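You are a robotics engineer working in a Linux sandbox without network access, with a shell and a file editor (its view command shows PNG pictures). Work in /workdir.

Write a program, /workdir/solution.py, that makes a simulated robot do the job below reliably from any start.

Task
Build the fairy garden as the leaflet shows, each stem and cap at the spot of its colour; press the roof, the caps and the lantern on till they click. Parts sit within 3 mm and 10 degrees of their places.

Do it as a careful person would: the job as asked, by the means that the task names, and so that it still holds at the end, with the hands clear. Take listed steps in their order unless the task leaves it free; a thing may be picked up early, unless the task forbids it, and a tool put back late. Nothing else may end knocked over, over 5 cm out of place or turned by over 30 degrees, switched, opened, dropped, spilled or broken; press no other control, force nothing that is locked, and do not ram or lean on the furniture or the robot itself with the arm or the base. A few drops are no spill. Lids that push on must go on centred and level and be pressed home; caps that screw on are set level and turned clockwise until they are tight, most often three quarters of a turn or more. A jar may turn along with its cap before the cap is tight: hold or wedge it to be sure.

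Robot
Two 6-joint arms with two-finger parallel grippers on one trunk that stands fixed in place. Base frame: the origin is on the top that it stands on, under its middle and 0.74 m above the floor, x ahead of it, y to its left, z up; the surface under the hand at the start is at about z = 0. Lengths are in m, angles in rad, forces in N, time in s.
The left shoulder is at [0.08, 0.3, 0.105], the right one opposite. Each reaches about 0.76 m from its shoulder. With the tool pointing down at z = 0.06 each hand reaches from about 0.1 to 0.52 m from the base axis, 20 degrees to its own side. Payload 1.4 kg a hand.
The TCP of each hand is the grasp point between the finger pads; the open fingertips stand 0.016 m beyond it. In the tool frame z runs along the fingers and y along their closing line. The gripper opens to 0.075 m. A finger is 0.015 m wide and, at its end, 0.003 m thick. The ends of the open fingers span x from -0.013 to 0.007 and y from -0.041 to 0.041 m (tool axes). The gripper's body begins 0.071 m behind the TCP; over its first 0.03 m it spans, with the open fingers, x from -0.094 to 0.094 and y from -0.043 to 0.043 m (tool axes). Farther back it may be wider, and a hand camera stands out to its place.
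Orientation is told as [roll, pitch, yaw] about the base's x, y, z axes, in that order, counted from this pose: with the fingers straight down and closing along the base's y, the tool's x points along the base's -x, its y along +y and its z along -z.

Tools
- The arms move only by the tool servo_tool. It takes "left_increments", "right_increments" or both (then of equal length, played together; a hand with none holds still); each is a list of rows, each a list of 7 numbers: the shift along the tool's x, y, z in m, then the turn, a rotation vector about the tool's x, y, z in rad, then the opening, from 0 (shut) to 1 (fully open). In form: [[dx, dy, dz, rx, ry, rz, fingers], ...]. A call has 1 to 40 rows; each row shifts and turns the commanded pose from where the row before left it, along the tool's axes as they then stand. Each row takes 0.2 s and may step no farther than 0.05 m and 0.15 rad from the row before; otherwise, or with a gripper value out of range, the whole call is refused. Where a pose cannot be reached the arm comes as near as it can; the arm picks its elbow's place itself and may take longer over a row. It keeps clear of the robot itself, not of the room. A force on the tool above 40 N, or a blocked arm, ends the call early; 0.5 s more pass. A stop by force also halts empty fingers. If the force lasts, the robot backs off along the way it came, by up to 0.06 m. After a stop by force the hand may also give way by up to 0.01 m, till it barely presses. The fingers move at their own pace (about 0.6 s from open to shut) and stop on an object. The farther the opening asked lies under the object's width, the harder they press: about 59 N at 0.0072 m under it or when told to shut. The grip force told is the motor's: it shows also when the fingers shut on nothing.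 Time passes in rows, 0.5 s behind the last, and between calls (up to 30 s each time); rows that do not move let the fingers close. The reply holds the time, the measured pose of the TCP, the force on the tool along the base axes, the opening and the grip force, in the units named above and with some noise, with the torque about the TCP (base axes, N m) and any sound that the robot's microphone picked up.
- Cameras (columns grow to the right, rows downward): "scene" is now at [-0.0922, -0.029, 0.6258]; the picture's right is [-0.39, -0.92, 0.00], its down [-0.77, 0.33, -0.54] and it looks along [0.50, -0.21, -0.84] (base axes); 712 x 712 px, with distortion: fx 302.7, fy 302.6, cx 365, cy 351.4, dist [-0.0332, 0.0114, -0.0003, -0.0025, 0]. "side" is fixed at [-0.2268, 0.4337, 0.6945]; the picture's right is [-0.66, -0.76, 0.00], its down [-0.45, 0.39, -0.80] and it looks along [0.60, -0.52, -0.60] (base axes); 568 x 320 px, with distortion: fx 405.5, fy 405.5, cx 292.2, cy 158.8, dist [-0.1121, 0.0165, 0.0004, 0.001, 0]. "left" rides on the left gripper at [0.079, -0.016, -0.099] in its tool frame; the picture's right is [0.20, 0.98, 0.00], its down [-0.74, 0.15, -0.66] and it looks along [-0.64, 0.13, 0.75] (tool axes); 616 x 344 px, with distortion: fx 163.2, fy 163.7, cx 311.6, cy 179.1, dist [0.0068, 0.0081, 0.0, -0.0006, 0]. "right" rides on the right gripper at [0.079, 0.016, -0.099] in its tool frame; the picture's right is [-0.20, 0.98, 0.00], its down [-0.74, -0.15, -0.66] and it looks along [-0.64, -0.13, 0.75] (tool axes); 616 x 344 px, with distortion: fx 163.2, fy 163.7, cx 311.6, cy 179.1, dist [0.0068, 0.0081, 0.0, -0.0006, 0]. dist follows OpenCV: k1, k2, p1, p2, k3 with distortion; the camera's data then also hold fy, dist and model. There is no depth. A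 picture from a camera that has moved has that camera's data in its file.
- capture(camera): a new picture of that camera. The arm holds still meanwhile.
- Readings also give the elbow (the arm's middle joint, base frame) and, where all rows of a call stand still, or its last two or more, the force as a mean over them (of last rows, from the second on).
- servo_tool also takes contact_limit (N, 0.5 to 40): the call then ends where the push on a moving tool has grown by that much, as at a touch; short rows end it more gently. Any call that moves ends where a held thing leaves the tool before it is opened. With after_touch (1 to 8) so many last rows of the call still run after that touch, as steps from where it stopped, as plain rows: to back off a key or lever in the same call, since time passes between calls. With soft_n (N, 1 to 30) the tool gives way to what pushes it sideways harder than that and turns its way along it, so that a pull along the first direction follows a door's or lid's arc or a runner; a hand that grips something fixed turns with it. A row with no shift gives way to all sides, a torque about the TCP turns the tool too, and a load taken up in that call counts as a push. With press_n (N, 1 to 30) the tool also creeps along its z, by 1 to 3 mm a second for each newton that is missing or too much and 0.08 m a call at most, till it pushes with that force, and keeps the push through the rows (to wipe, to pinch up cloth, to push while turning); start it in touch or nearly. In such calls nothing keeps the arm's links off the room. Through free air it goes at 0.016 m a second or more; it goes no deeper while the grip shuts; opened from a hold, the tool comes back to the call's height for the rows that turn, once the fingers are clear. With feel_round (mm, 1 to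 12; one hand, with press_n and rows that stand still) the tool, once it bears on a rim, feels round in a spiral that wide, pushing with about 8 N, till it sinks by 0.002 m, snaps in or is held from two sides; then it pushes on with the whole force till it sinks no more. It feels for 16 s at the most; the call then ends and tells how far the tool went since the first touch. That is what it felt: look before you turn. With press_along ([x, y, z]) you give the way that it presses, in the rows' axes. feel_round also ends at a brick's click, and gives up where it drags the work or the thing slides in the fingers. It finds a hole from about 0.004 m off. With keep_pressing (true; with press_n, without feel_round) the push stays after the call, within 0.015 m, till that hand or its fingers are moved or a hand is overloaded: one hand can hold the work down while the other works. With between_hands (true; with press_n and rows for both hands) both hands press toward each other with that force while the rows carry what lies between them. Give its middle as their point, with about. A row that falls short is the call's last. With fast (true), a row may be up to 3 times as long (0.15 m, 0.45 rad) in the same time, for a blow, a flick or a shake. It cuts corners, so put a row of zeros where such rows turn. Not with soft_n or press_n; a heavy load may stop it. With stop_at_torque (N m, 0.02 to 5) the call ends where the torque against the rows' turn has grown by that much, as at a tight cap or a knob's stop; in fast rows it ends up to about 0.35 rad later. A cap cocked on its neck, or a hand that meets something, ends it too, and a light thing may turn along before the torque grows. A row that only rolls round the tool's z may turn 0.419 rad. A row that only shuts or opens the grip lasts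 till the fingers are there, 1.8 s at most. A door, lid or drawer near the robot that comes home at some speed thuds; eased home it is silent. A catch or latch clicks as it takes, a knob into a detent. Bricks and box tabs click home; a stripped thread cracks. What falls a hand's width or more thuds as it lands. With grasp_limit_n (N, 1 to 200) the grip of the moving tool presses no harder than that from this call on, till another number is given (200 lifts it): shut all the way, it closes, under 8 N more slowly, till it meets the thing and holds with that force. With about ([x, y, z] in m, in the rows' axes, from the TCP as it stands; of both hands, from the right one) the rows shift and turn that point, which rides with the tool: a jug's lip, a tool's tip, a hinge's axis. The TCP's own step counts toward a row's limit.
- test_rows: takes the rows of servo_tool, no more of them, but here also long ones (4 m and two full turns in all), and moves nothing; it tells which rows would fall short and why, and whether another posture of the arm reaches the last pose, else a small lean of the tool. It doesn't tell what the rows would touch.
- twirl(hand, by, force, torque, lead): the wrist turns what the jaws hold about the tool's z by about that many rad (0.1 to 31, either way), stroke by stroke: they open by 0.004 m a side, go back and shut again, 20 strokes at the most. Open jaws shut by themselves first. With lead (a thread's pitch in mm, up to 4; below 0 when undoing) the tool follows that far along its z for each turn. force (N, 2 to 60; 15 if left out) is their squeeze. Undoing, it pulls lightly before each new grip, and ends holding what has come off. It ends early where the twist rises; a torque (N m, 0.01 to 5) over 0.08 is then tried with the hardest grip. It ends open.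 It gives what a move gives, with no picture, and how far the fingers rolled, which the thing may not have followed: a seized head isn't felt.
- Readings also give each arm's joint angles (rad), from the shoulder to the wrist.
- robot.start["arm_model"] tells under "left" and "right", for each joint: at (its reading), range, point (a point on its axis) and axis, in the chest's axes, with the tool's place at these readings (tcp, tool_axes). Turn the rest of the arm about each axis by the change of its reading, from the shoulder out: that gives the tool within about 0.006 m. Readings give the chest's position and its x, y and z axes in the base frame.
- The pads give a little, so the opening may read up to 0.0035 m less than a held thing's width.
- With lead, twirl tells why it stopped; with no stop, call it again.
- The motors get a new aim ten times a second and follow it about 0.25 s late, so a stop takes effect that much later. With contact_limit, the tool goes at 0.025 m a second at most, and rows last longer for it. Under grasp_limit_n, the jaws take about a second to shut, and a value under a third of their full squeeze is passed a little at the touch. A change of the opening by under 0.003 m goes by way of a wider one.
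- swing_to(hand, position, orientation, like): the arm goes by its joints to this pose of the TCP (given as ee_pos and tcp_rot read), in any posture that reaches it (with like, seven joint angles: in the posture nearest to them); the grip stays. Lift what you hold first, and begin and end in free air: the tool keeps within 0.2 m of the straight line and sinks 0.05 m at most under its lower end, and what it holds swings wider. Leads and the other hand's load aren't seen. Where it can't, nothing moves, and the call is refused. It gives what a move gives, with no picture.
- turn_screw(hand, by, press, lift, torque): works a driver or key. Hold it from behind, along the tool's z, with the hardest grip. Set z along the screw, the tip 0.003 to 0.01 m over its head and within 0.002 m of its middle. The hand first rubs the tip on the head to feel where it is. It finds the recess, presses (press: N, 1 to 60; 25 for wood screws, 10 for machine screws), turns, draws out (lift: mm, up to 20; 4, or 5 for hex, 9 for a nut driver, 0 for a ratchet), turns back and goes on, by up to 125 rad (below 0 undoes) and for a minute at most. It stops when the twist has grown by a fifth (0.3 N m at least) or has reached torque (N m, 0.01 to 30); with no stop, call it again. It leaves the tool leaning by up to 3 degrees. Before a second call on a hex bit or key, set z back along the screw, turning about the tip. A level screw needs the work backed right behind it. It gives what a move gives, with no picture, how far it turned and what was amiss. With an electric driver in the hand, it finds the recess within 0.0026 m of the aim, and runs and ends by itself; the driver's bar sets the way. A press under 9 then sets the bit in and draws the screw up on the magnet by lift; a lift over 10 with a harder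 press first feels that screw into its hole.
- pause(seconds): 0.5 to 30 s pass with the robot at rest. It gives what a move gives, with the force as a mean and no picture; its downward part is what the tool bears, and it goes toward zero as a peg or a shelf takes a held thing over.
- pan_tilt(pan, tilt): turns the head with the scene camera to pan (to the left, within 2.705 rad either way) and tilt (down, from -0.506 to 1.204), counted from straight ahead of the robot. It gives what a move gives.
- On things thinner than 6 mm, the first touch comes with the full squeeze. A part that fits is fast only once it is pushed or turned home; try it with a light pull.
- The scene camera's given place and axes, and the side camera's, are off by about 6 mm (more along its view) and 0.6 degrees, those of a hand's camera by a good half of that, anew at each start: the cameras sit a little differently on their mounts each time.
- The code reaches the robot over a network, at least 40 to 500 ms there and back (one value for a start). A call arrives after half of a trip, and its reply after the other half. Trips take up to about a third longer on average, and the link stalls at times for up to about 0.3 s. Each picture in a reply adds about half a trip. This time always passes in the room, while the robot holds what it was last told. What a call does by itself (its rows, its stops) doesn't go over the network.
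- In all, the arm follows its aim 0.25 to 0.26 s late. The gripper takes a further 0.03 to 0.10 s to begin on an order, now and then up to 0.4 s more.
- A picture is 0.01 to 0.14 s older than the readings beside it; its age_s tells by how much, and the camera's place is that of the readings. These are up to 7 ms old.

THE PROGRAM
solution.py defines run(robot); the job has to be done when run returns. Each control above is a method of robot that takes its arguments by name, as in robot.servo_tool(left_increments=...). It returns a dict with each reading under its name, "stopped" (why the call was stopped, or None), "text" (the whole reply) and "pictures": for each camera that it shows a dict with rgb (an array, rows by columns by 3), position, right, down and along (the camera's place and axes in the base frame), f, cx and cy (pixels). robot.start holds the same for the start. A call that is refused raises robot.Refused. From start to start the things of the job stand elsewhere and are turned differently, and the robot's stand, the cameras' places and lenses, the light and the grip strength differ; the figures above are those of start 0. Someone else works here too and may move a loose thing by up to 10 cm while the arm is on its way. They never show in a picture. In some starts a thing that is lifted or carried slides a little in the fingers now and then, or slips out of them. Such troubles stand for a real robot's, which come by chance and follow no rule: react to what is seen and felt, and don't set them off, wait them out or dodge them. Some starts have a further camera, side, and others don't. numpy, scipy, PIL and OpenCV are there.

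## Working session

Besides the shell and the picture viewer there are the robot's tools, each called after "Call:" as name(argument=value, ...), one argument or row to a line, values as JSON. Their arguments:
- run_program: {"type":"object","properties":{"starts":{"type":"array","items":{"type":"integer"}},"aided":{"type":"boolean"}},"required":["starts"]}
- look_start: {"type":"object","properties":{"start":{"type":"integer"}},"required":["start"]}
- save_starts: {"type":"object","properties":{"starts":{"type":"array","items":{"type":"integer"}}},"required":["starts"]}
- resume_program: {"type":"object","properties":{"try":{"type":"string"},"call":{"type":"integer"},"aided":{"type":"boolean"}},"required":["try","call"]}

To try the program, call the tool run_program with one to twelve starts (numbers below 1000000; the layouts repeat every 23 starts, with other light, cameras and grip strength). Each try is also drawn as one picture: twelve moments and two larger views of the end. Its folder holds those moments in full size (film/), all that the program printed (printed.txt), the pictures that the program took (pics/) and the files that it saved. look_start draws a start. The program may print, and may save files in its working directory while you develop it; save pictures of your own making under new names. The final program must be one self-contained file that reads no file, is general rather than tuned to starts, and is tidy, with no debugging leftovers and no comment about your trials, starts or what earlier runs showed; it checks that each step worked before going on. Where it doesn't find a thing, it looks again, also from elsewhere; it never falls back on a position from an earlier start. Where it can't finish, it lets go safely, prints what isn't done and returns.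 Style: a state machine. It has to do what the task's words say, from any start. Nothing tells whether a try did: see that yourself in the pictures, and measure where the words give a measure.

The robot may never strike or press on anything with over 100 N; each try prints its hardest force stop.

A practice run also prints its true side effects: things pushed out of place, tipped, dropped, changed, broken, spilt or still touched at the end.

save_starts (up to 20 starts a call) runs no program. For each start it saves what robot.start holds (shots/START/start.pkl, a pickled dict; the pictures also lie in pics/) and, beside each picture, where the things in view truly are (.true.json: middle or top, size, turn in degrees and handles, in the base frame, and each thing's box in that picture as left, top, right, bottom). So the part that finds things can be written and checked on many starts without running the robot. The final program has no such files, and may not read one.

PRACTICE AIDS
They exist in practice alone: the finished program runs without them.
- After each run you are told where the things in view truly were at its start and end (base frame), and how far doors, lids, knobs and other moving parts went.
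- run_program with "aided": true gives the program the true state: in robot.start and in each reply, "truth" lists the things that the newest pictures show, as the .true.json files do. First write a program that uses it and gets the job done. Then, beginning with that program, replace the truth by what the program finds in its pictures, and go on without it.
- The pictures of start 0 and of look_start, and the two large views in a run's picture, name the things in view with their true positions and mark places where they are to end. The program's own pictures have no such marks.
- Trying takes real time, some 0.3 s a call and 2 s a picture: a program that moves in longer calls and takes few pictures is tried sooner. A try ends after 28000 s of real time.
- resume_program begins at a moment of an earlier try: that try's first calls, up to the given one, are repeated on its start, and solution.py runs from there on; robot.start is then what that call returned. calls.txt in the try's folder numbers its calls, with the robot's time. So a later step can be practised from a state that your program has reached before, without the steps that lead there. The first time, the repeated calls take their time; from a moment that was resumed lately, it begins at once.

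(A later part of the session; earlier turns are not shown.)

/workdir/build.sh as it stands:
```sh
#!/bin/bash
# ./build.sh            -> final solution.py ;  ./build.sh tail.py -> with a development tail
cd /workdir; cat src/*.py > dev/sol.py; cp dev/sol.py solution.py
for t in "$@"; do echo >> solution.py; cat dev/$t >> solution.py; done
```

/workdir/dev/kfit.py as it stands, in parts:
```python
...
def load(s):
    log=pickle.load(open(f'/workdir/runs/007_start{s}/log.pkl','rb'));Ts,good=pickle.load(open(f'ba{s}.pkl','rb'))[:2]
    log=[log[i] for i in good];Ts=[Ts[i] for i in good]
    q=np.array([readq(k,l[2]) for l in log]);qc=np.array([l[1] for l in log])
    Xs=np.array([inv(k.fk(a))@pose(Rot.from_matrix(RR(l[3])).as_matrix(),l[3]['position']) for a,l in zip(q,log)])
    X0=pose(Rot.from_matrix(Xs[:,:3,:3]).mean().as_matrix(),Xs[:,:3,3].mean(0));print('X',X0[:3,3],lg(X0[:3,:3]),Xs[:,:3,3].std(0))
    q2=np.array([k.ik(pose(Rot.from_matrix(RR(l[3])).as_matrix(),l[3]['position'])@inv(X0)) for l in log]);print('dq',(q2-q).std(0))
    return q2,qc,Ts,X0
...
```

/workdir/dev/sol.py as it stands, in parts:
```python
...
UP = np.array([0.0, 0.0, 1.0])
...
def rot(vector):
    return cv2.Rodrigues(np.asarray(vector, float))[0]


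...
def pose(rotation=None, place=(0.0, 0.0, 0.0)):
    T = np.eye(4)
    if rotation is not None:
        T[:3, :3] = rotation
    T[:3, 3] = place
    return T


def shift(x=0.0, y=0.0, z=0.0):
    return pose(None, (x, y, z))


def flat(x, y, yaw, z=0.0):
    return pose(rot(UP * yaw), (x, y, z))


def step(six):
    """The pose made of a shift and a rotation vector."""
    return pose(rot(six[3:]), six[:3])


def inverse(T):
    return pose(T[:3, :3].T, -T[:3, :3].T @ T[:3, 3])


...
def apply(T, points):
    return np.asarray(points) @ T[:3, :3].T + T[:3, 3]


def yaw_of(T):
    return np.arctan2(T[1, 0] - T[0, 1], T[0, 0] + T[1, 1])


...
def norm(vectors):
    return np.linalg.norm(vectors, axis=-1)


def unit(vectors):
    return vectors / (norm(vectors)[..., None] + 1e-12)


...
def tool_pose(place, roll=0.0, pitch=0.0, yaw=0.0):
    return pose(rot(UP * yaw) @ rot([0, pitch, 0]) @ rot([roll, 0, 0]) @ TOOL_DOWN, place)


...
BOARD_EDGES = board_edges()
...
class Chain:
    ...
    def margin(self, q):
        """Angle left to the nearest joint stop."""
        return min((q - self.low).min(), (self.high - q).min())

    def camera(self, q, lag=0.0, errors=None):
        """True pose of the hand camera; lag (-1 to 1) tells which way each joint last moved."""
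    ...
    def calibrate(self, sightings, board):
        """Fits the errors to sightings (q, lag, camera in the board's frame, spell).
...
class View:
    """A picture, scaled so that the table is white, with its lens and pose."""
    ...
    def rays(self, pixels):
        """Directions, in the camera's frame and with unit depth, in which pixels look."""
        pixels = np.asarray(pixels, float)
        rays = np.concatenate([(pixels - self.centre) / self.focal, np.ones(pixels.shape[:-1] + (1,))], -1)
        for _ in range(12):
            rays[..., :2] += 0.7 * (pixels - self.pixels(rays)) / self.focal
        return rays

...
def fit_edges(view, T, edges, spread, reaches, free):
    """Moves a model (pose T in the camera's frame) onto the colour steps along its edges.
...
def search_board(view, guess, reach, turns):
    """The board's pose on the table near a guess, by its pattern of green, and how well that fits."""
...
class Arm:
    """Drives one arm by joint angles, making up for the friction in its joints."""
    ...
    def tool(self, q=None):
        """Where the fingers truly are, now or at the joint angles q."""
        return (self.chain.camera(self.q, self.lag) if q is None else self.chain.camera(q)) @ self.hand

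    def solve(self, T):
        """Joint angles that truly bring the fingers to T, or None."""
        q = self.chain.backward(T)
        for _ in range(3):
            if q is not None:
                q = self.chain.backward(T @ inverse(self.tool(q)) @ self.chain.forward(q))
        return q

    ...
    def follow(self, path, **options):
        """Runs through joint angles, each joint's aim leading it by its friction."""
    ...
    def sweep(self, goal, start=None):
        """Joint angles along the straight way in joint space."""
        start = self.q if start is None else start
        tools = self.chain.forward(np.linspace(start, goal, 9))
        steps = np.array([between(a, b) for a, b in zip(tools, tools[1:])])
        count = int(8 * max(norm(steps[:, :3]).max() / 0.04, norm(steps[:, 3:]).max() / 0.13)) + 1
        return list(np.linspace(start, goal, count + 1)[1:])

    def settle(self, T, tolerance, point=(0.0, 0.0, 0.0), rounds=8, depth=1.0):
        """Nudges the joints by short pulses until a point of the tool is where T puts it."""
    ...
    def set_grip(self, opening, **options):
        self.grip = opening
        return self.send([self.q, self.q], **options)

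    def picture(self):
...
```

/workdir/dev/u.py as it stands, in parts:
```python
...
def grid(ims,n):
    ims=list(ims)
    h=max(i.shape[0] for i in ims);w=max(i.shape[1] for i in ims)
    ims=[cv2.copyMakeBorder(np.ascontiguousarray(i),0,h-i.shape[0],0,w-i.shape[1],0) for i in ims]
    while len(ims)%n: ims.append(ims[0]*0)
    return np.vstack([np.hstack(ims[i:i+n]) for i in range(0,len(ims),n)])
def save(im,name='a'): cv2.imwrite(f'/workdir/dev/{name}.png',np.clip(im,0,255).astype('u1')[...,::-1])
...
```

View /workdir/dev/a.png

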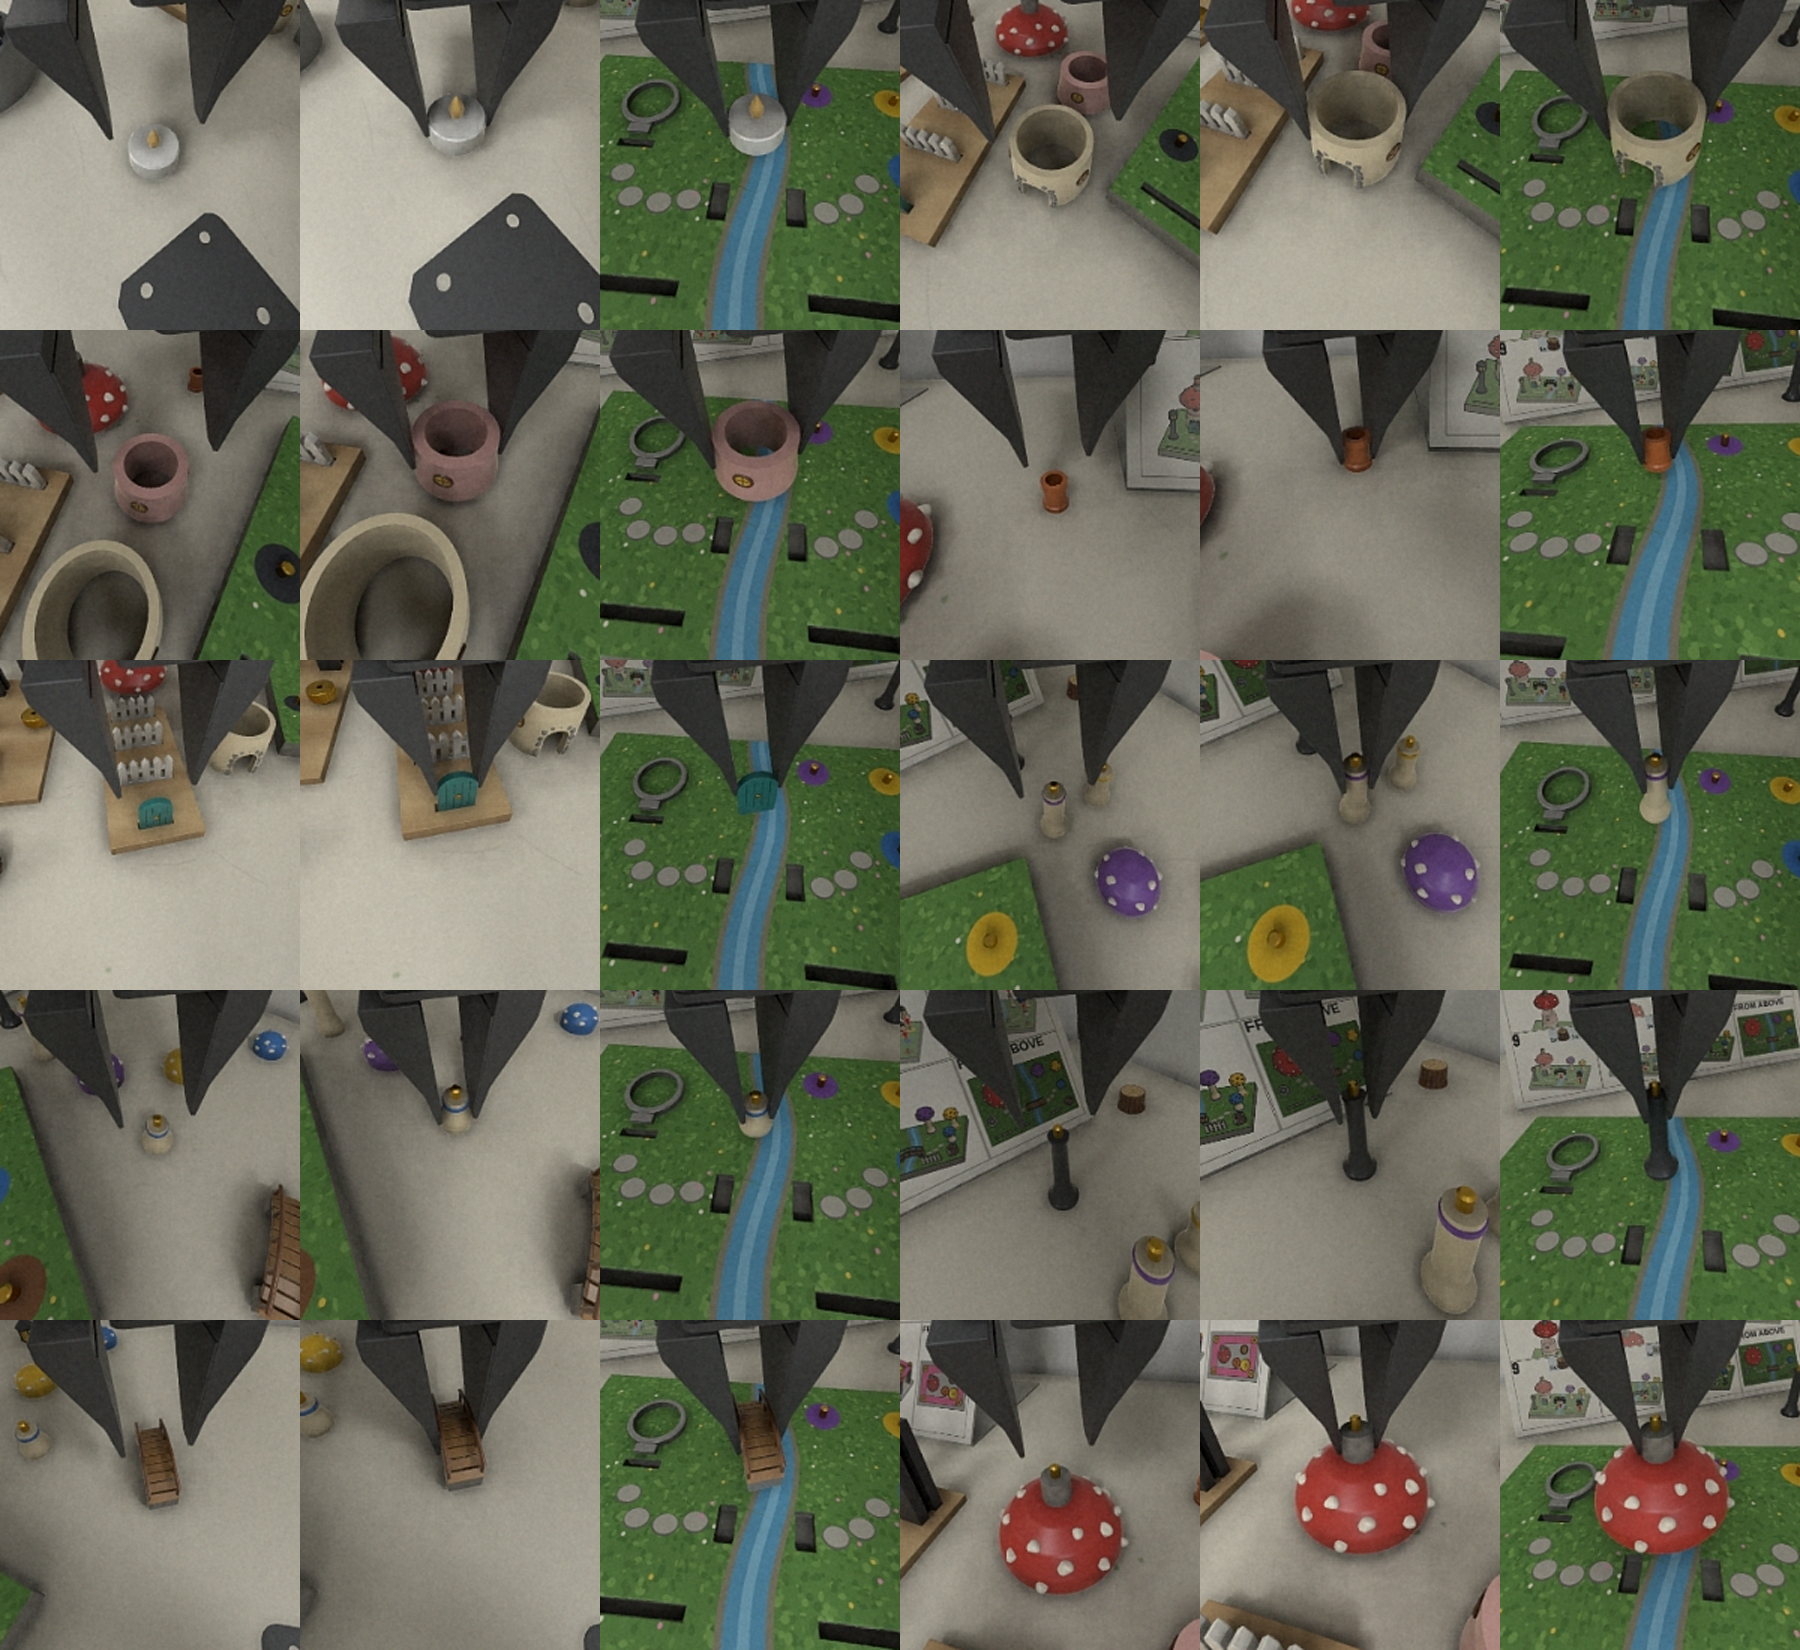

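View /workdir/dev/m0.png

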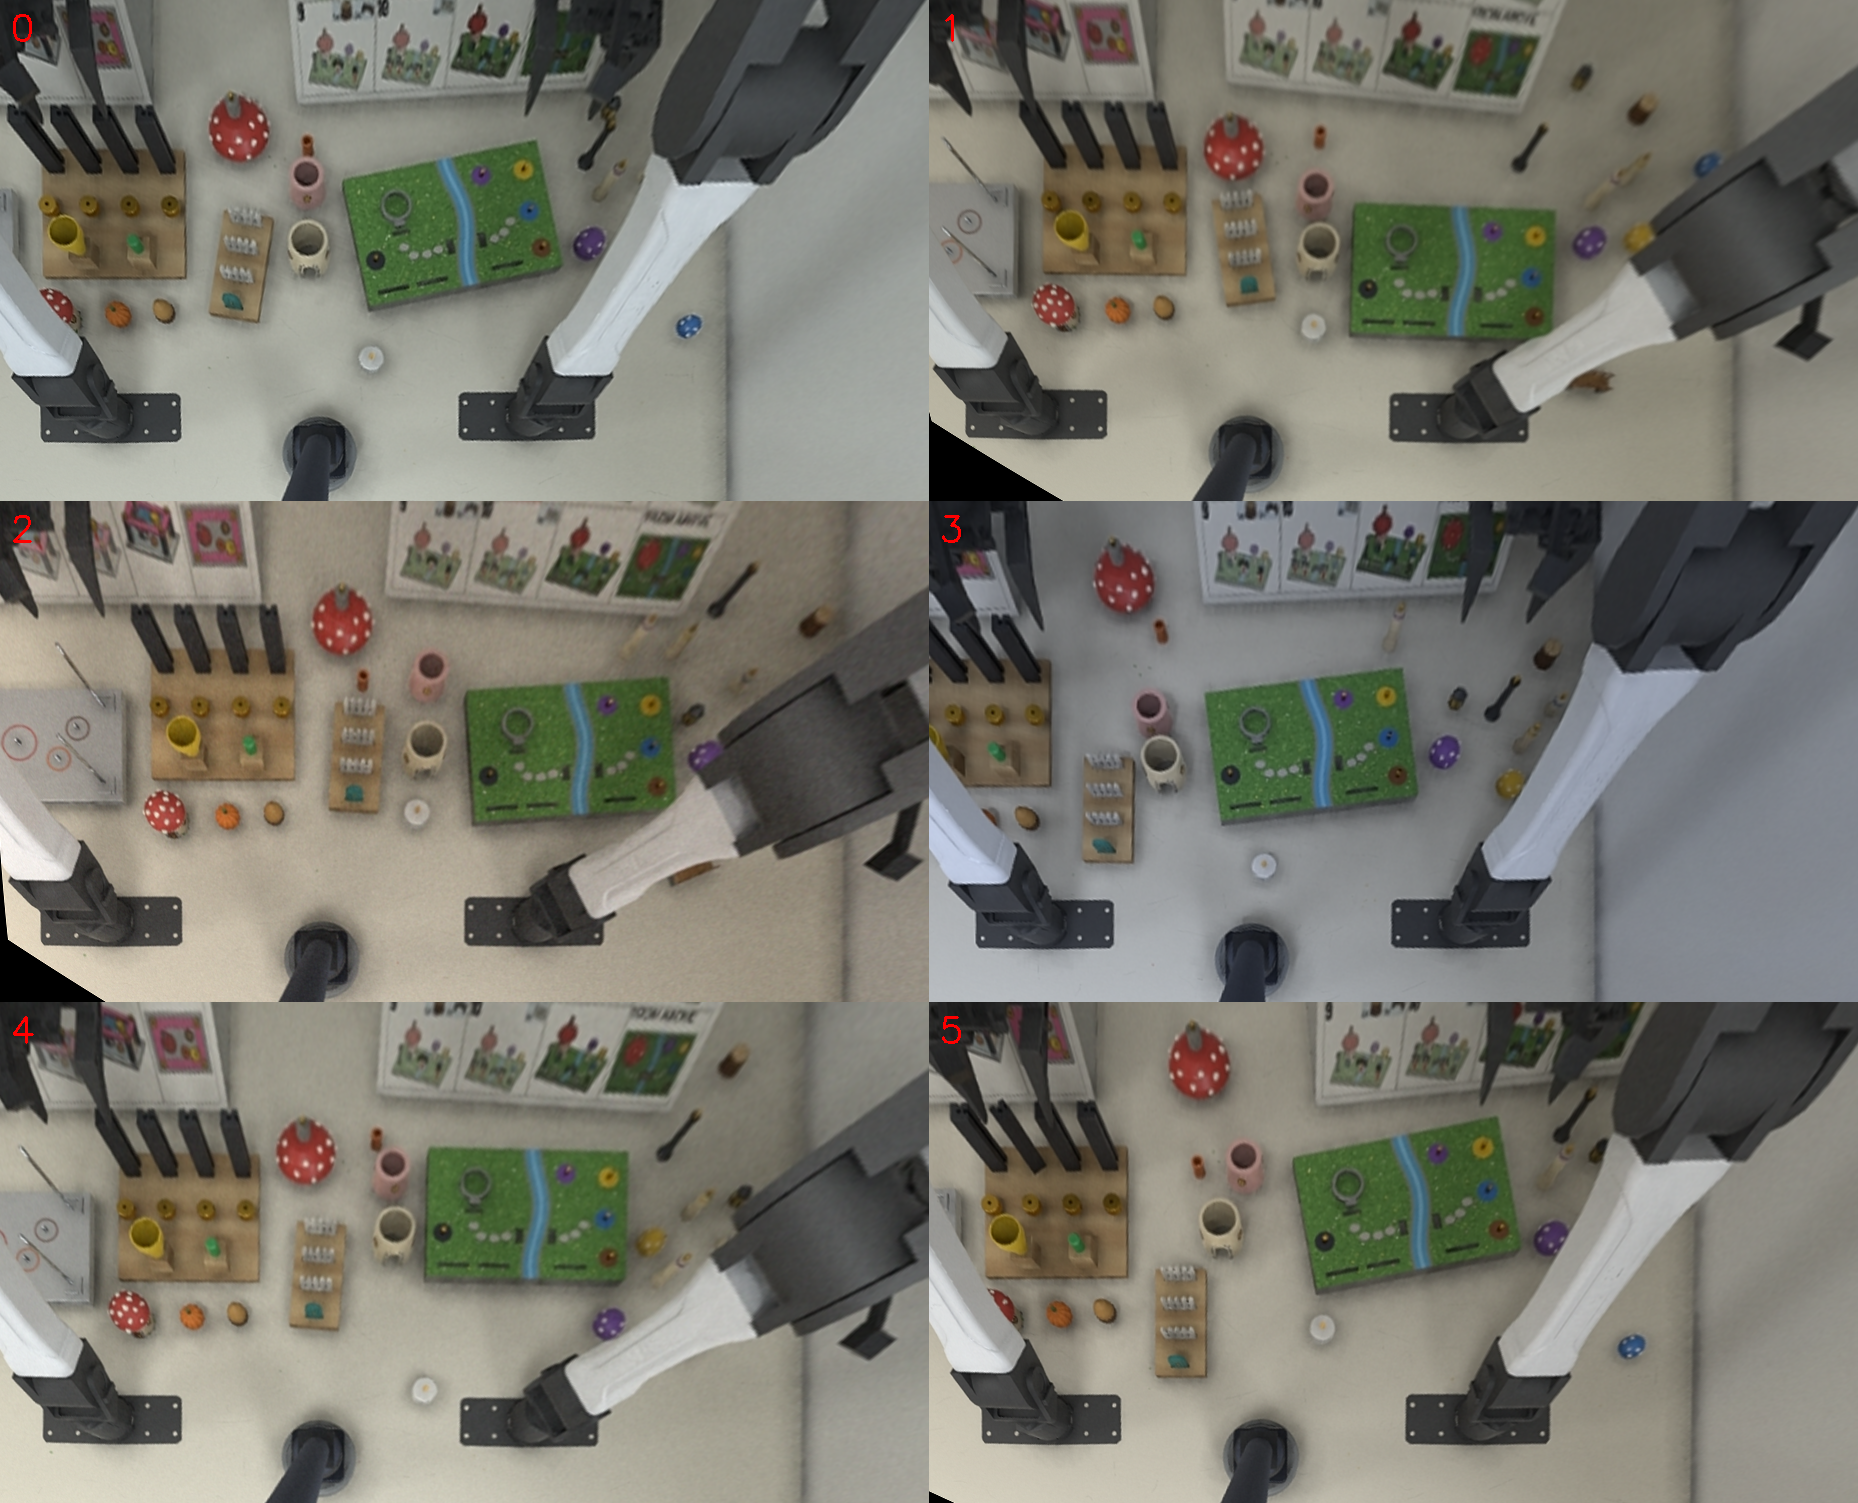

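```bash
cd /workdir/dev && cat > v1.py <<'E'
from u import *
log,tr=pickle.load(open('../runs/009_start19/log.pkl','rb'))
ims=[cv2.resize(log[i]['pic']['rgb'][::-1,::-1],None,fx=1.5,fy=1.5,interpolation=cv2.INTER_CUBIC) for i in (51,58,8,44)]
save(grid(ims,2))
for t in tr.values(): print(t['name'],t['centre'],t['size'],t['yaw'])
E
python3 v1.py
```

```text
garden base [0.331, -0.288, 0.015] [0.28, 0.18, 0.03] -106.0
electric tea light [0.086, -0.152, 0.017] [0.034, 0.034, 0.033] -90.0
lower storey [0.291, -0.085, 0.023] [0.055, 0.055, 0.046] -90.0
upper storey [0.369, -0.084, 0.019] [0.051, 0.052, 0.037] -91.0
chimney pot [0.492, -0.094, 0.01] [0.017, 0.017, 0.02] -90.0
cottage door [0.224, -0.003, 0.025] [0.024, 0.005, 0.039] -85.0
picket fence [0.264, 0.001, 0.021] [0.044, 0.005, 0.031] -85.0
picket fence [0.303, 0.004, 0.021] [0.044, 0.005, 0.031] -85.0
picket fence [0.343, 0.007, 0.021] [0.044, 0.005, 0.031] -85.0
tall stem [0.391, -0.481, 0.03] [0.022, 0.022, 0.059] -102.0
medium stem [0.392, -0.527, 0.023] [0.022, 0.022, 0.045] -62.0
short stem [0.25, -0.484, 0.016] [0.022, 0.022, 0.031] -129.0
lamp post [0.466, -0.485, 0.033] [0.023, 0.023, 0.065] -67.0
tree stump [0.518, -0.607, 0.01] [0.03, 0.029, 0.02] -93.0
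little bridge [0.156, -0.477, 0.016] [0.056, 0.02, 0.031] -72.0
cottage roof [0.432, 0.003, 0.032] [0.086, 0.082, 0.064] -89.0
```

View /workdir/dev/a.png

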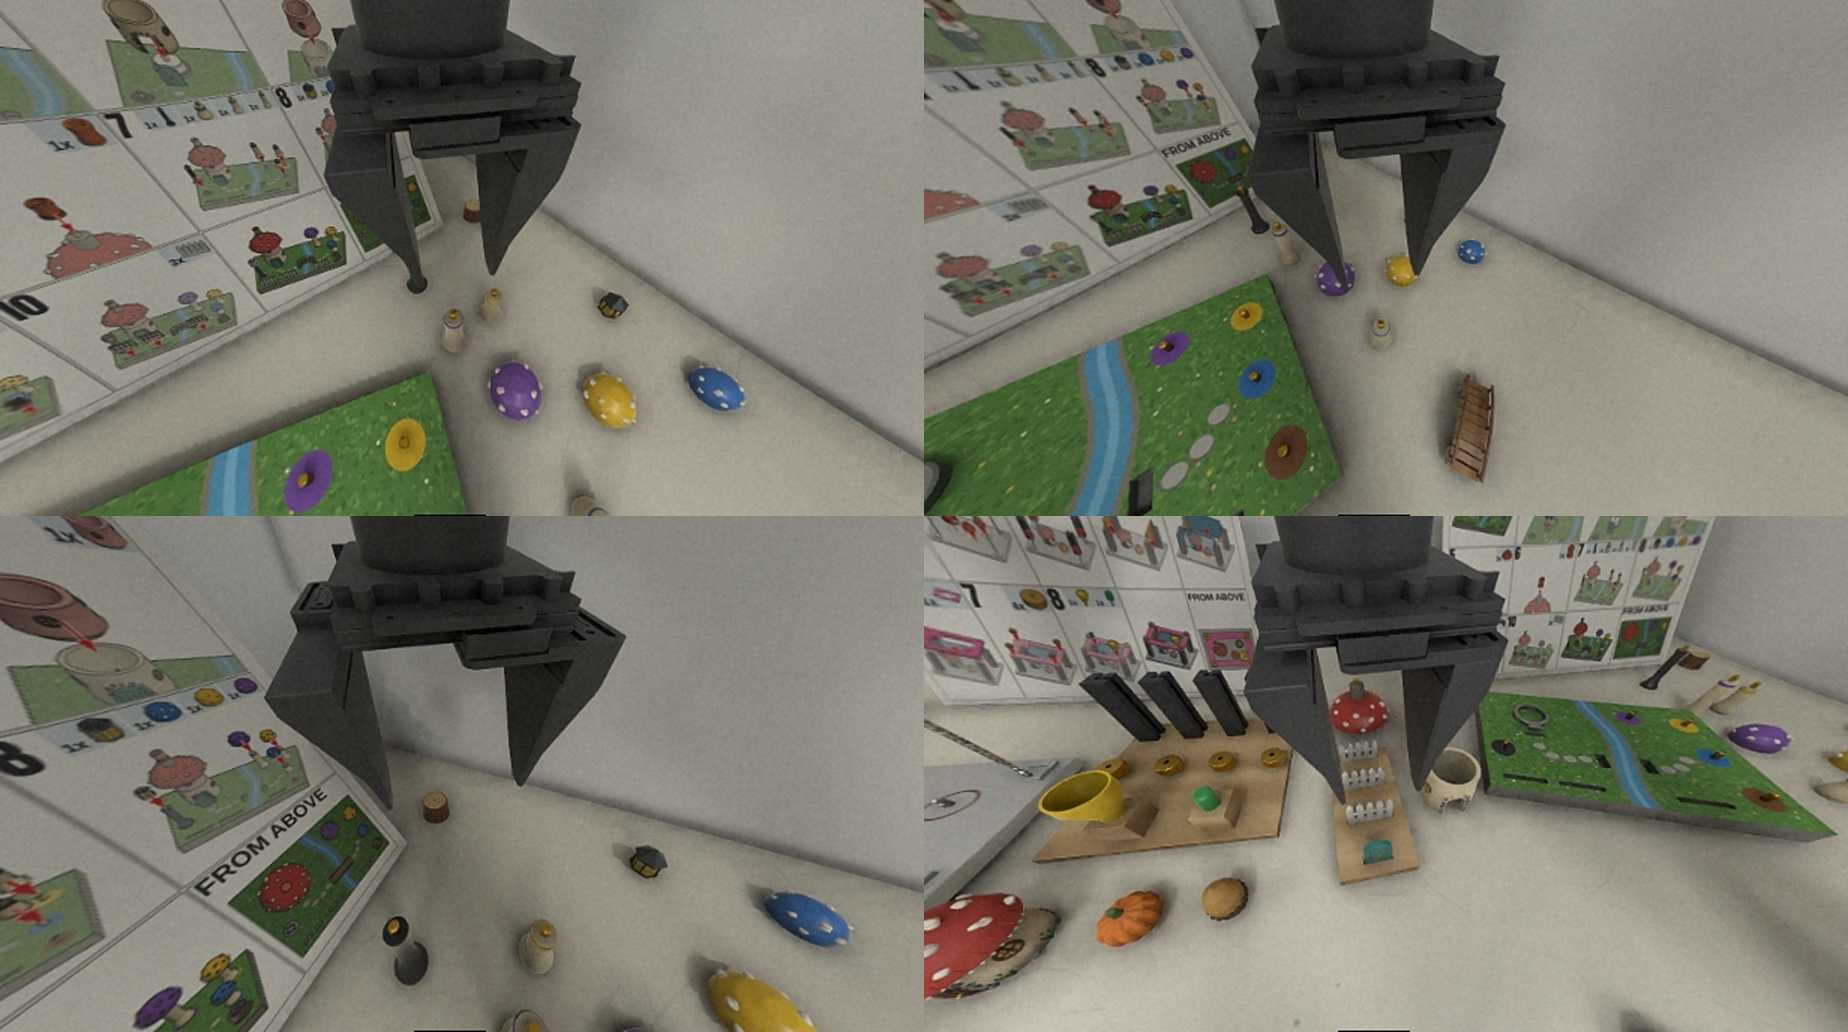

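```bash
cd /workdir/dev && cat > v1.py <<'E'
from u import *
from sol import *
log,tr=pickle.load(open('../runs/009_start19/log.pkl','rb'))
def pt(i,uv,z):
    v=View(log[i]['pic']);C=log[i]['cam'];p=np.array([615-(uv[0]+.5)/1.5+.5,343-(uv[1]+.5)/1.5+.5]);d=C[:3,:3]@v.rays(p)
    return C[:3,3]+d*(z-C[2,3])/d[2]
for n,uv,z in(('purple',(515,390),.012),('yellow',(610,400),.011),('blue',(716,388),.010),('lantern',(612,305),.010),('stump',(472,210),.01),('med',(490,310),.003)): print(n,pt(51,uv,z))
for n,uv,z in(('blue',(806,918-516),.010),('lantern',(647,862-516),.010),('stump',(436,807-516),.01),('med',(537,956-516),.003),('wall',(550,795-516),0),('wall',(900,884-516),0)): print(n,pt(8,uv,z))
print(log[8]['B'],log[8]['tool'])
E
python3 v1.py; grep -n -i "block" ../runs/009_start19/calls.txt | cut -c1-300; sed -n 14,24p ../runs/009_start19/calls.txt | cut -c1-200
```

```text
purple [ 0.3198 -0.4981  0.012 ]
yellow [ 0.2718 -0.5534  0.011 ]
blue [ 0.2282 -0.6298  0.01  ]
lantern [ 0.3157 -0.6318  0.01  ]
stump [ 0.5131 -0.6101  0.01  ]
med [ 0.3861 -0.5319  0.003 ]
blue [ 0.2306 -0.6322  0.01  ]
lantern [ 0.3164 -0.6338  0.01  ]
stump [ 0.5128 -0.6131  0.01  ]
med [ 0.3846 -0.5299  0.003 ]
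wall [ 0.4035 -0.6935  0.    ]
wall [ 0.1567 -0.703   0.    ]
[[-0.289   0.9573  0.      0.323 ]
 [-0.9573 -0.289   0.     -0.2914]
 [ 0.      0.      1.      0.    ]
 [ 0.      0.      0.      1.    ]] [[-0.6059  0.7838  0.1366  0.4511]
 [ 0.7657  0.6211 -0.1671 -0.5522]
 [-0.2158  0.0034 -0.9764  0.1242]
 [ 0.      0.      0.      1.    ]]
14 27.9 s servo_tool
15 28.3 s capture
16 28.9 s capture
17 32.4 s servo_tool
18 32.7 s capture
19 34.9 s servo_tool
20 35.9 s swing_to
21 37.2 s servo_tool
22 37.5 s capture
23 38.9 s servo_tool
24 39.2 s capture
```

View /workdir/runs/009_start19/film.png

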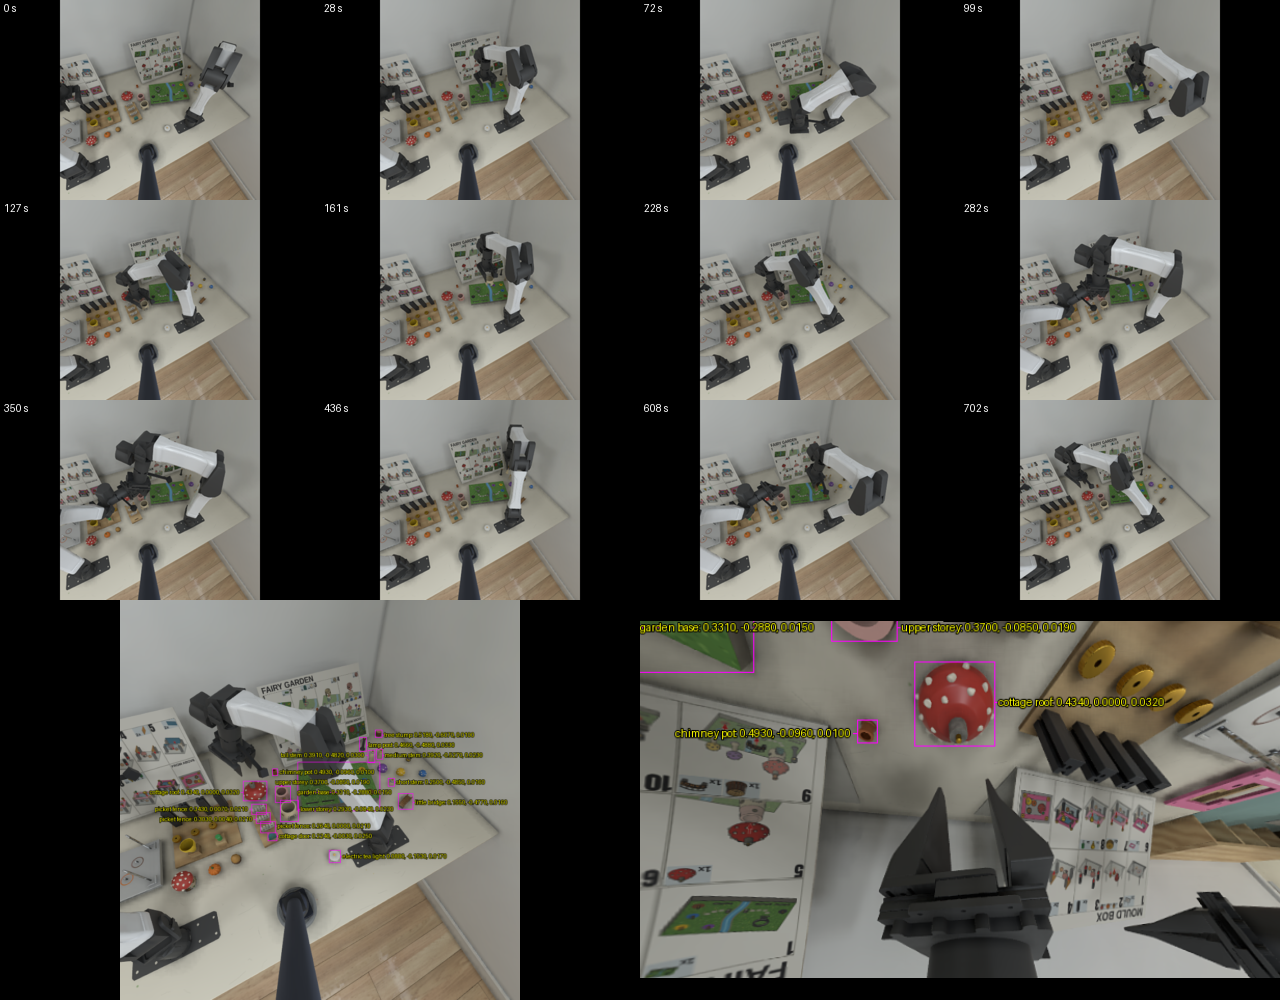

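```bash
cd /workdir/dev && cat > orbit.py <<'E'
import pickle,time
def run(robot):
    log=[];R=Arm(robot,'right');L=Arm(robot,'left')
    B=flat(.331,-.288,np.radians(-106));st={'B':B}
    cap=robot.capture
    class Rb:
        def __getattr__(s,n): return getattr(robot,n)
        def capture(s,camera):
            r=cap(camera=camera);st['pic']=r['pictures'][camera];st['truth']=r.get('truth')
            return r
    R.robot=L.robot=Rb();S={R:[],L:[]};Bs={R:B,L:B}
    def look(a,tag,cal=False):
        v=a.picture()
        if cal:
            B1,sc=search_board(v,Bs[a],.03,np.radians([-4,-2,0,2,4]))
            T,C,n,m=fit_edges(v,inverse(v.pose)@B1,BOARD_EDGES,np.diag(np.r_[[.01]*3,[.05]*3]**2),(8,4,2,2),v.free)
            S[a].append((a.q,a.lag,inverse(T),0));a.chain.calibrate(S[a],B);B2=a.chain.camera(a.q,a.lag)@T;Bs[a]=flat(*B2[:2,3],yaw_of(B2))
            a.hand=inverse(a.chain.mount@step(a.chain.errors[21:]))
        log.append(dict(tag=tag,side=a.side,pic=st['pic'],q=a.q,lag=a.lag,qR=R.q,lagR=R.lag,opening=R.opening,ownopening=a.opening,B=Bs[a],cam=a.chain.camera(a.q,a.lag),tool=R.tool(),truth=st['truth'],hand=a.hand))
    def ok(a,T):
        q=a.solve(T);return q is not None and a.chain.margin(q)>.03
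    def go(a,T):
        if not ok(a,T): print('unreachable',a.side,T[:3,3].round(3));return False
        s=a.follow(a.sweep(a.solve(T)))
        if s: print('stop',s)
        return True
    def line(T,pace=.02):
        p=R.line(T,pace)
        if p is None: print('no line');return go(R,T)
        s=R.follow(p)
        if s: print('stop',s)
    for x,y,z,r,p,w in[(0,.02,.15,0,0,0),(.1,.03,.12,.2,-.3,.7),(.08,.0,.11,-.2,.1,-.7),(-.08,.04,.13,.25,-.4,-.5),(-.1,0,.11,-.2,.15,.9),(0,.07,.1,-.25,-.3,.2),(0,-.03,.09,0,0,0)]:
        go(R,tool_pose(apply(B,[x,y,z]),r,p,w));look(R,'cal',True)
    B9=flat(.323,-.2914,np.arctan2(-.9573,-.289))
    T=[('tea',.086,-.152,.021,.034,.033,None),('lower',.291,-.085,.036,.055,.046,0),('upper',.369,-.084,.031,.051,.037,0),('pot',.492,-.094,.02,.017,.02,None),('door',.224,-.003,.040,.024,.039,.087),('fence',.264,.001,.034,.044,.031,.087),
       ('tall',.391,-.481,.047,.022,.059,None),('medium',.392,-.527,.033,.018,.045,None),('short',.25,-.484,.03,.022,.031,None),('post',.466,-.485,.05,.023,.065,None),('stump',.518,-.607,.02,.03,.02,None),('bridge',.156,-.477,.024,.02,.031,-1.257),('roof',.432,.003,.058,.02,.064,None),
       ('purple',.3198,-.4981,.019,.042,.023,None),('yellow',.2718,-.5534,.019,.038,.021,None),('blue',.2295,-.631,.019,.034,.02,None),('lantern',.316,-.633,.019,.022,.022,None)]
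    z=unit(np.array([.3,-1,0]));x=np.cross(z,UP);Lt=pose(np.c_[x,np.cross(z,x),z],[.30,-.10,.19])
    L.grip=0;away=shift(.06,.3,.06)@flat(0,0,1.0)@shift(-.06,-.3)@Lt;go(L,tool_pose([.35,.29,.27],0,-.9,0));go(L,away)
    P=apply(Lt,[.062,-.014,-.035]);hub=tool_pose([.27,-.3,.15],0,-.3,0)
    for n,cx,cy,gz,w,h,yaw in T:
        new=n in('purple','yellow','blue','lantern')
        c=apply(Bs[R]@inverse(B9 if new else B),[cx,cy,0]);z0=.005 if n in('door','fence') else 0
        az=np.arctan2(c[1]+.3,c[0]-.06);r=norm(c[:2]-[.06,-.3]);pitch=-.7 if r>.52 else -.45 if n in('blue','lantern') else -.35 if r>.43 else -.15 if r>.36 else 0
        if yaw is None: yaw=az
        if n in('fence','door','lower','upper'): pitch=0
        G=tool_pose([c[0],c[1],gz],0,pitch,yaw);op=min(.075,w+.016);R.grip=op
        up=shift(c[0],c[1],.125)@pose(rot(np.array([np.sin(az),-np.cos(az),0])*(.15 if pitch==0 and r>.36 else 0)))@tool_pose([0,0,0],0,pitch,yaw)
        if not go(R,up): continue
        look(R,'above '+n);line(shift(0,0,.035)@G);R.settle(shift(0,0,.035)@G,.002,rounds=2);look(R,'near '+n)
        line(G,.008);R.settle(G,.001,rounds=4);look(R,'at '+n);R.set_grip(0,grasp_limit_n=25);look(R,'held '+n)
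        print(n,R.opening)
        G=R.tool();held=inverse(G)@shift(c[0],c[1],z0)
        line(shift(0,0,.035)@G);line(up);go(R,hub)
        if new or n in('fence','stump'):
            go(L,Lt)
            for dz,pp,w2 in((0,-.35+pitch*.5,1.4),(.012,-1.05+pitch*.8,1.4)):
                Q=tool_pose([0,0,0],0,pp,w2);Q=shift(*(P+[0,0,dz]-apply(Q@held,[0,0,h/2])))@Q
                if go(R,Q): look(L,'show '+n)
            go(R,hub);go(L,away)
        spot=apply(Bs[R],[.056,.010,.020]);D=flat(*spot[:2],-yaw,.0203)@inverse(held)
        go(R,shift(0,0,.07)@D);line(shift(0,0,.012)@D);look(R,'over '+n);line(D,.003);look(R,'down '+n);R.set_grip(op);line(shift(0,0,.07)@D);R.grip=.075
        mid=spot+[0,0,h/2];big=max(0,w-.03)*.8
        for yw,pt,dist in((-1.8,-.1,.15+h*.5),(-1.1,-.6,.12),(-.5,-.6,.115),(0,-1.0,.105),(.5,-.6,.115),(1.1,-.6,.12),(1.8,-.1,.15+h*.5),(0,.1,.145+h*.5)):
            Q=tool_pose([0,0,0],0,pt,yw);b=.2 if pt<-.5 else .3;Q=shift(*(mid-apply(Q,np.array([.079,.016,-.099])+(dist+big)*np.array([-np.sin(b),-.1,np.cos(b)]))))@Q
            Q[2,3]=max(Q[2,3],.062 if pt>-.9 else .085)
            if go(R,Q): look(R,'orbit '+n)
        R.grip=op;go(R,shift(0,0,.08)@D);line(shift(0,0,.02)@D);line(D,.006);R.settle(D,.001,rounds=3);R.set_grip(0);line(shift(0,0,.08)@D);go(R,hub)
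        go(R,up);line(shift(0,0,.035)@G);line(shift(0,0,.012)@G)
        if z0: R.settle(shift(0,0,.012)@G,.001)
        line(G,.004);R.set_grip(op);line(shift(0,0,.035)@G);line(up);go(R,hub)
        pickle.dump(log,open('log.pkl','wb'))
E
cd .. && ./build.sh orbit.py && python3 -c "import solution"
```

```text
(no output)
```

Call:
run_program(
  starts=[19,42,65],
  aided=true,
)

```text
start 19: the program ran to its end; ended at 1836 s after 992 calls; force stops 0; side effects: none; picture: runs/010_start19/film.png
truly, at the start (base frame, m): garden base middle [0.331, -0.288, 0.015], turned -106.0 degrees; electric tea light middle [0.086, -0.152, 0.017], turned -90.0 degrees; lower storey middle [0.291, -0.085, 0.023], turned -90.0 degrees; upper storey middle [0.369, -0.084, 0.019], turned -91.0 degrees; chimney pot middle [0.492, -0.094, 0.01], turned -90.0 degrees; cottage door middle [0.224, -0.003, 0.025], turned -85.0 degrees; picket fence middle [0.264, 0.001, 0.021], turned -85.0 degrees; picket fence middle [0.303, 0.004, 0.021], turned -85.0 degrees; picket fence middle [0.343, 0.007, 0.021], turned -85.0 degrees; tall stem middle [0.391, -0.481, 0.03], turned -102.0 degrees; medium stem middle [0.392, -0.527, 0.023], turned -62.0 degrees; short stem middle [0.25, -0.484, 0.016], turned -129.0 degrees; lamp post middle [0.466, -0.485, 0.033], turned -67.0 degrees; tree stump middle [0.518, -0.607, 0.01], turned -93.0 degrees; little bridge middle [0.156, -0.477, 0.016], turned -72.0 degrees; cottage roof middle [0.432, 0.003, 0.032], turned -89.0 degrees
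truly, at the end (base frame, m): garden base middle [0.331, -0.288, 0.015], turned -106.0 degrees; electric tea light middle [0.086, -0.152, 0.017], turned -90.0 degrees; lower storey middle [0.298, -0.085, 0.023], turned -90.0 degrees; upper storey middle [0.373, -0.086, 0.019], turned -91.0 degrees; chimney pot middle [0.493, -0.097, 0.01], turned -89.0 degrees; cottage door middle [0.194, -0.003, 0.009], turned -87.0 degrees; picket fence middle [0.25, 0.001, 0.015], turned -86.0 degrees; picket fence middle [0.303, 0.005, 0.021], turned -86.0 degrees; picket fence middle [0.343, 0.008, 0.021], turned -86.0 degrees; tall stem middle [0.395, -0.482, 0.03], turned -102.0 degrees; medium stem middle [0.394, -0.532, 0.023], turned -65.0 degrees; short stem middle [0.256, -0.492, 0.016], turned -128.0 degrees; lamp post middle [0.468, -0.488, 0.033], turned -65.0 degrees; tree stump middle [0.521, -0.611, 0.01], turned -93.0 degrees; little bridge middle [0.159, -0.481, 0.016], turned -72.0 degrees; cottage roof middle [0.434, 0.004, 0.032], turned -90.0 degrees
stop out of reach
tea 0.0
lower 0.0553
upper 0.0505
pot 0.0168
door 0.0241
fence 0.0442
tall 0.0224
medium 0.0175
short 0.0224
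post 0.0182
stump 0.0296
bridge 0.0197
roof 0.0206
purple 0.0422
yellow 0.0384
blue 0.0335
lantern 0.0214

start 42: the program ran to its end; ended at 1633 s after 1006 calls; force stops 2, the hardest at 40 N; side effects: none; picture: runs/010_start42/film.png
truly, at the start (base frame, m): garden base middle [0.331, -0.288, 0.015], turned -106.0 degrees; electric tea light middle [0.086, -0.152, 0.017], turned -90.0 degrees; lower storey middle [0.291, -0.085, 0.023], turned -90.0 degrees; upper storey middle [0.369, -0.084, 0.019], turned -91.0 degrees; chimney pot middle [0.492, -0.094, 0.01], turned -90.0 degrees; cottage door middle [0.224, -0.003, 0.025], turned -85.0 degrees; picket fence middle [0.264, 0.001, 0.021], turned -85.0 degrees; picket fence middle [0.303, 0.004, 0.021], turned -85.0 degrees; picket fence middle [0.343, 0.007, 0.021], turned -85.0 degrees; tall stem middle [0.391, -0.481, 0.03], turned -102.0 degrees; medium stem middle [0.392, -0.527, 0.023], turned -62.0 degrees; short stem middle [0.25, -0.484, 0.016], turned -129.0 degrees; lamp post middle [0.466, -0.485, 0.033], turned -67.0 degrees; tree stump middle [0.518, -0.607, 0.01], turned -93.0 degrees; little bridge middle [0.156, -0.477, 0.016], turned -72.0 degrees; cottage roof middle [0.432, 0.003, 0.032], turned -89.0 degrees
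truly, at the end (base frame, m): garden base middle [0.331, -0.288, 0.015], turned -106.0 degrees; electric tea light middle [0.086, -0.152, 0.017], turned -90.0 degrees; lower storey middle [0.3, -0.086, 0.023], turned -90.0 degrees; upper storey middle [0.374, -0.084, 0.019], turned -90.0 degrees; chimney pot middle [0.493, -0.096, 0.01], turned -89.0 degrees; cottage door middle [0.197, -0.005, 0.009], turned -84.0 degrees; picket fence middle [0.264, 0.002, 0.021], turned -85.0 degrees; picket fence middle [0.303, 0.004, 0.021], turned -85.0 degrees; picket fence middle [0.343, 0.007, 0.021], turned -85.0 degrees; tall stem middle [0.396, -0.484, 0.03], turned -102.0 degrees; medium stem middle [0.393, -0.53, 0.023], turned -65.0 degrees; short stem middle [0.253, -0.486, 0.016], turned -128.0 degrees; lamp post middle [0.469, -0.487, 0.033], turned -65.0 degrees; tree stump middle [0.52, -0.61, 0.01], turned -93.0 degrees; little bridge middle [0.153, -0.48, 0.016], turned -70.0 degrees; cottage roof middle [0.428, -0.003, 0.032], turned -90.0 degrees
stop out of reach
tea 0.0
lower 0.0532
upper 0.0484
pot 0.0178
door 0.0241
fence 0.0441
tall 0.0226
medium 0.0181
short 0.0183
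post 0.0183
stump 0.0298
bridge 0.0206
roof 0.0181
purple 0.0418
yellow 0.0378
stop stopped in row 13 (right hand): the force on the tool passed its limit at 40 N (the readings are from after the stop); the commanded pose is now the measured one
stop stopped in row 6 (right hand): the force on the tool passed its limit at 40 N (the readings are from after the stop); the commanded pose is now the measured one
blue 0.0338
lantern 0.0215

start 65: the program ran to its end; ended at 1652 s after 1022 calls; force stops 0; side effects: none; picture: runs/010_start65/film.png
truly, at the start (base frame, m): garden base middle [0.331, -0.288, 0.015], turned -106.0 degrees; electric tea light middle [0.086, -0.152, 0.017], turned -90.0 degrees; lower storey middle [0.291, -0.085, 0.023], turned -90.0 degrees; upper storey middle [0.369, -0.084, 0.019], turned -91.0 degrees; chimney pot middle [0.492, -0.094, 0.01], turned -90.0 degrees; cottage door middle [0.224, -0.003, 0.025], turned -85.0 degrees; picket fence middle [0.264, 0.001, 0.021], turned -85.0 degrees; picket fence middle [0.303, 0.004, 0.021], turned -85.0 degrees; picket fence middle [0.343, 0.007, 0.021], turned -85.0 degrees; tall stem middle [0.391, -0.481, 0.03], turned -102.0 degrees; medium stem middle [0.392, -0.527, 0.023], turned -62.0 degrees; short stem middle [0.25, -0.484, 0.016], turned -129.0 degrees; lamp post middle [0.466, -0.485, 0.033], turned -67.0 degrees; tree stump middle [0.518, -0.607, 0.01], turned -93.0 degrees; little bridge middle [0.156, -0.477, 0.016], turned -72.0 degrees; cottage roof middle [0.432, 0.003, 0.032], turned -89.0 degrees
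truly, at the end (base frame, m): garden base middle [0.331, -0.288, 0.015], turned -106.0 degrees; electric tea light middle [0.086, -0.152, 0.017], turned -90.0 degrees; lower storey middle [0.296, -0.084, 0.023], turned -90.0 degrees; upper storey middle [0.37, -0.086, 0.019], turned -90.0 degrees; chimney pot middle [0.494, -0.096, 0.01], turned -89.0 degrees; cottage door middle [0.224, -0.003, 0.025], turned -85.0 degrees; picket fence middle [0.263, 0.001, 0.021], turned -85.0 degrees; picket fence middle [0.303, 0.004, 0.021], turned -85.0 degrees; picket fence middle [0.343, 0.007, 0.021], turned -85.0 degrees; tall stem middle [0.392, -0.48, 0.03], turned -102.0 degrees; medium stem middle [0.389, -0.526, 0.023], turned -64.0 degrees; short stem middle [0.245, -0.482, 0.016], turned -128.0 degrees; lamp post middle [0.461, -0.484, 0.033], turned -62.0 degrees; tree stump middle [0.278, -0.354, 0.03], turned -66.0 degrees; cottage roof middle [0.366, -0.292, 0.052], turned -148.0 degrees; toadstool cap middle [0.217, -0.309, 0.016], turned -165.0 degrees
stop out of reach
tea 0.0
lower 0.0524
upper 0.0502
pot 0.0152
door 0.0232
fence 0.0441
tall 0.0209
medium 0.0175
short 0.0224
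post 0.0209
stump 0.0296
bridge 0.0198
roof 0.0201
stop stopped in row 3 (right hand): the held thing left the tool; the commanded pose is now the measured one
purple 0.041
yellow 0.0346
blue 0.0296
lantern 0.0224
```

```bash
cd /workdir/dev && cat > v1.py <<'E'
from u import *
log=pickle.load(open('../runs/010_start65/log.pkl','rb'))
ims=[]
for e in log:
    if e['tag'].split()[0] in('held','over','down'):
        im=e['pic']['rgb'][::-1,::-1]
        ims.append(cv2.resize(im[130:270,230:380],None,fx=1.33,fy=1.33,interpolation=cv2.INTER_CUBIC))
save(grid(ims[3:],9))
E
python3 v1.py
```

```text
(no output)
```

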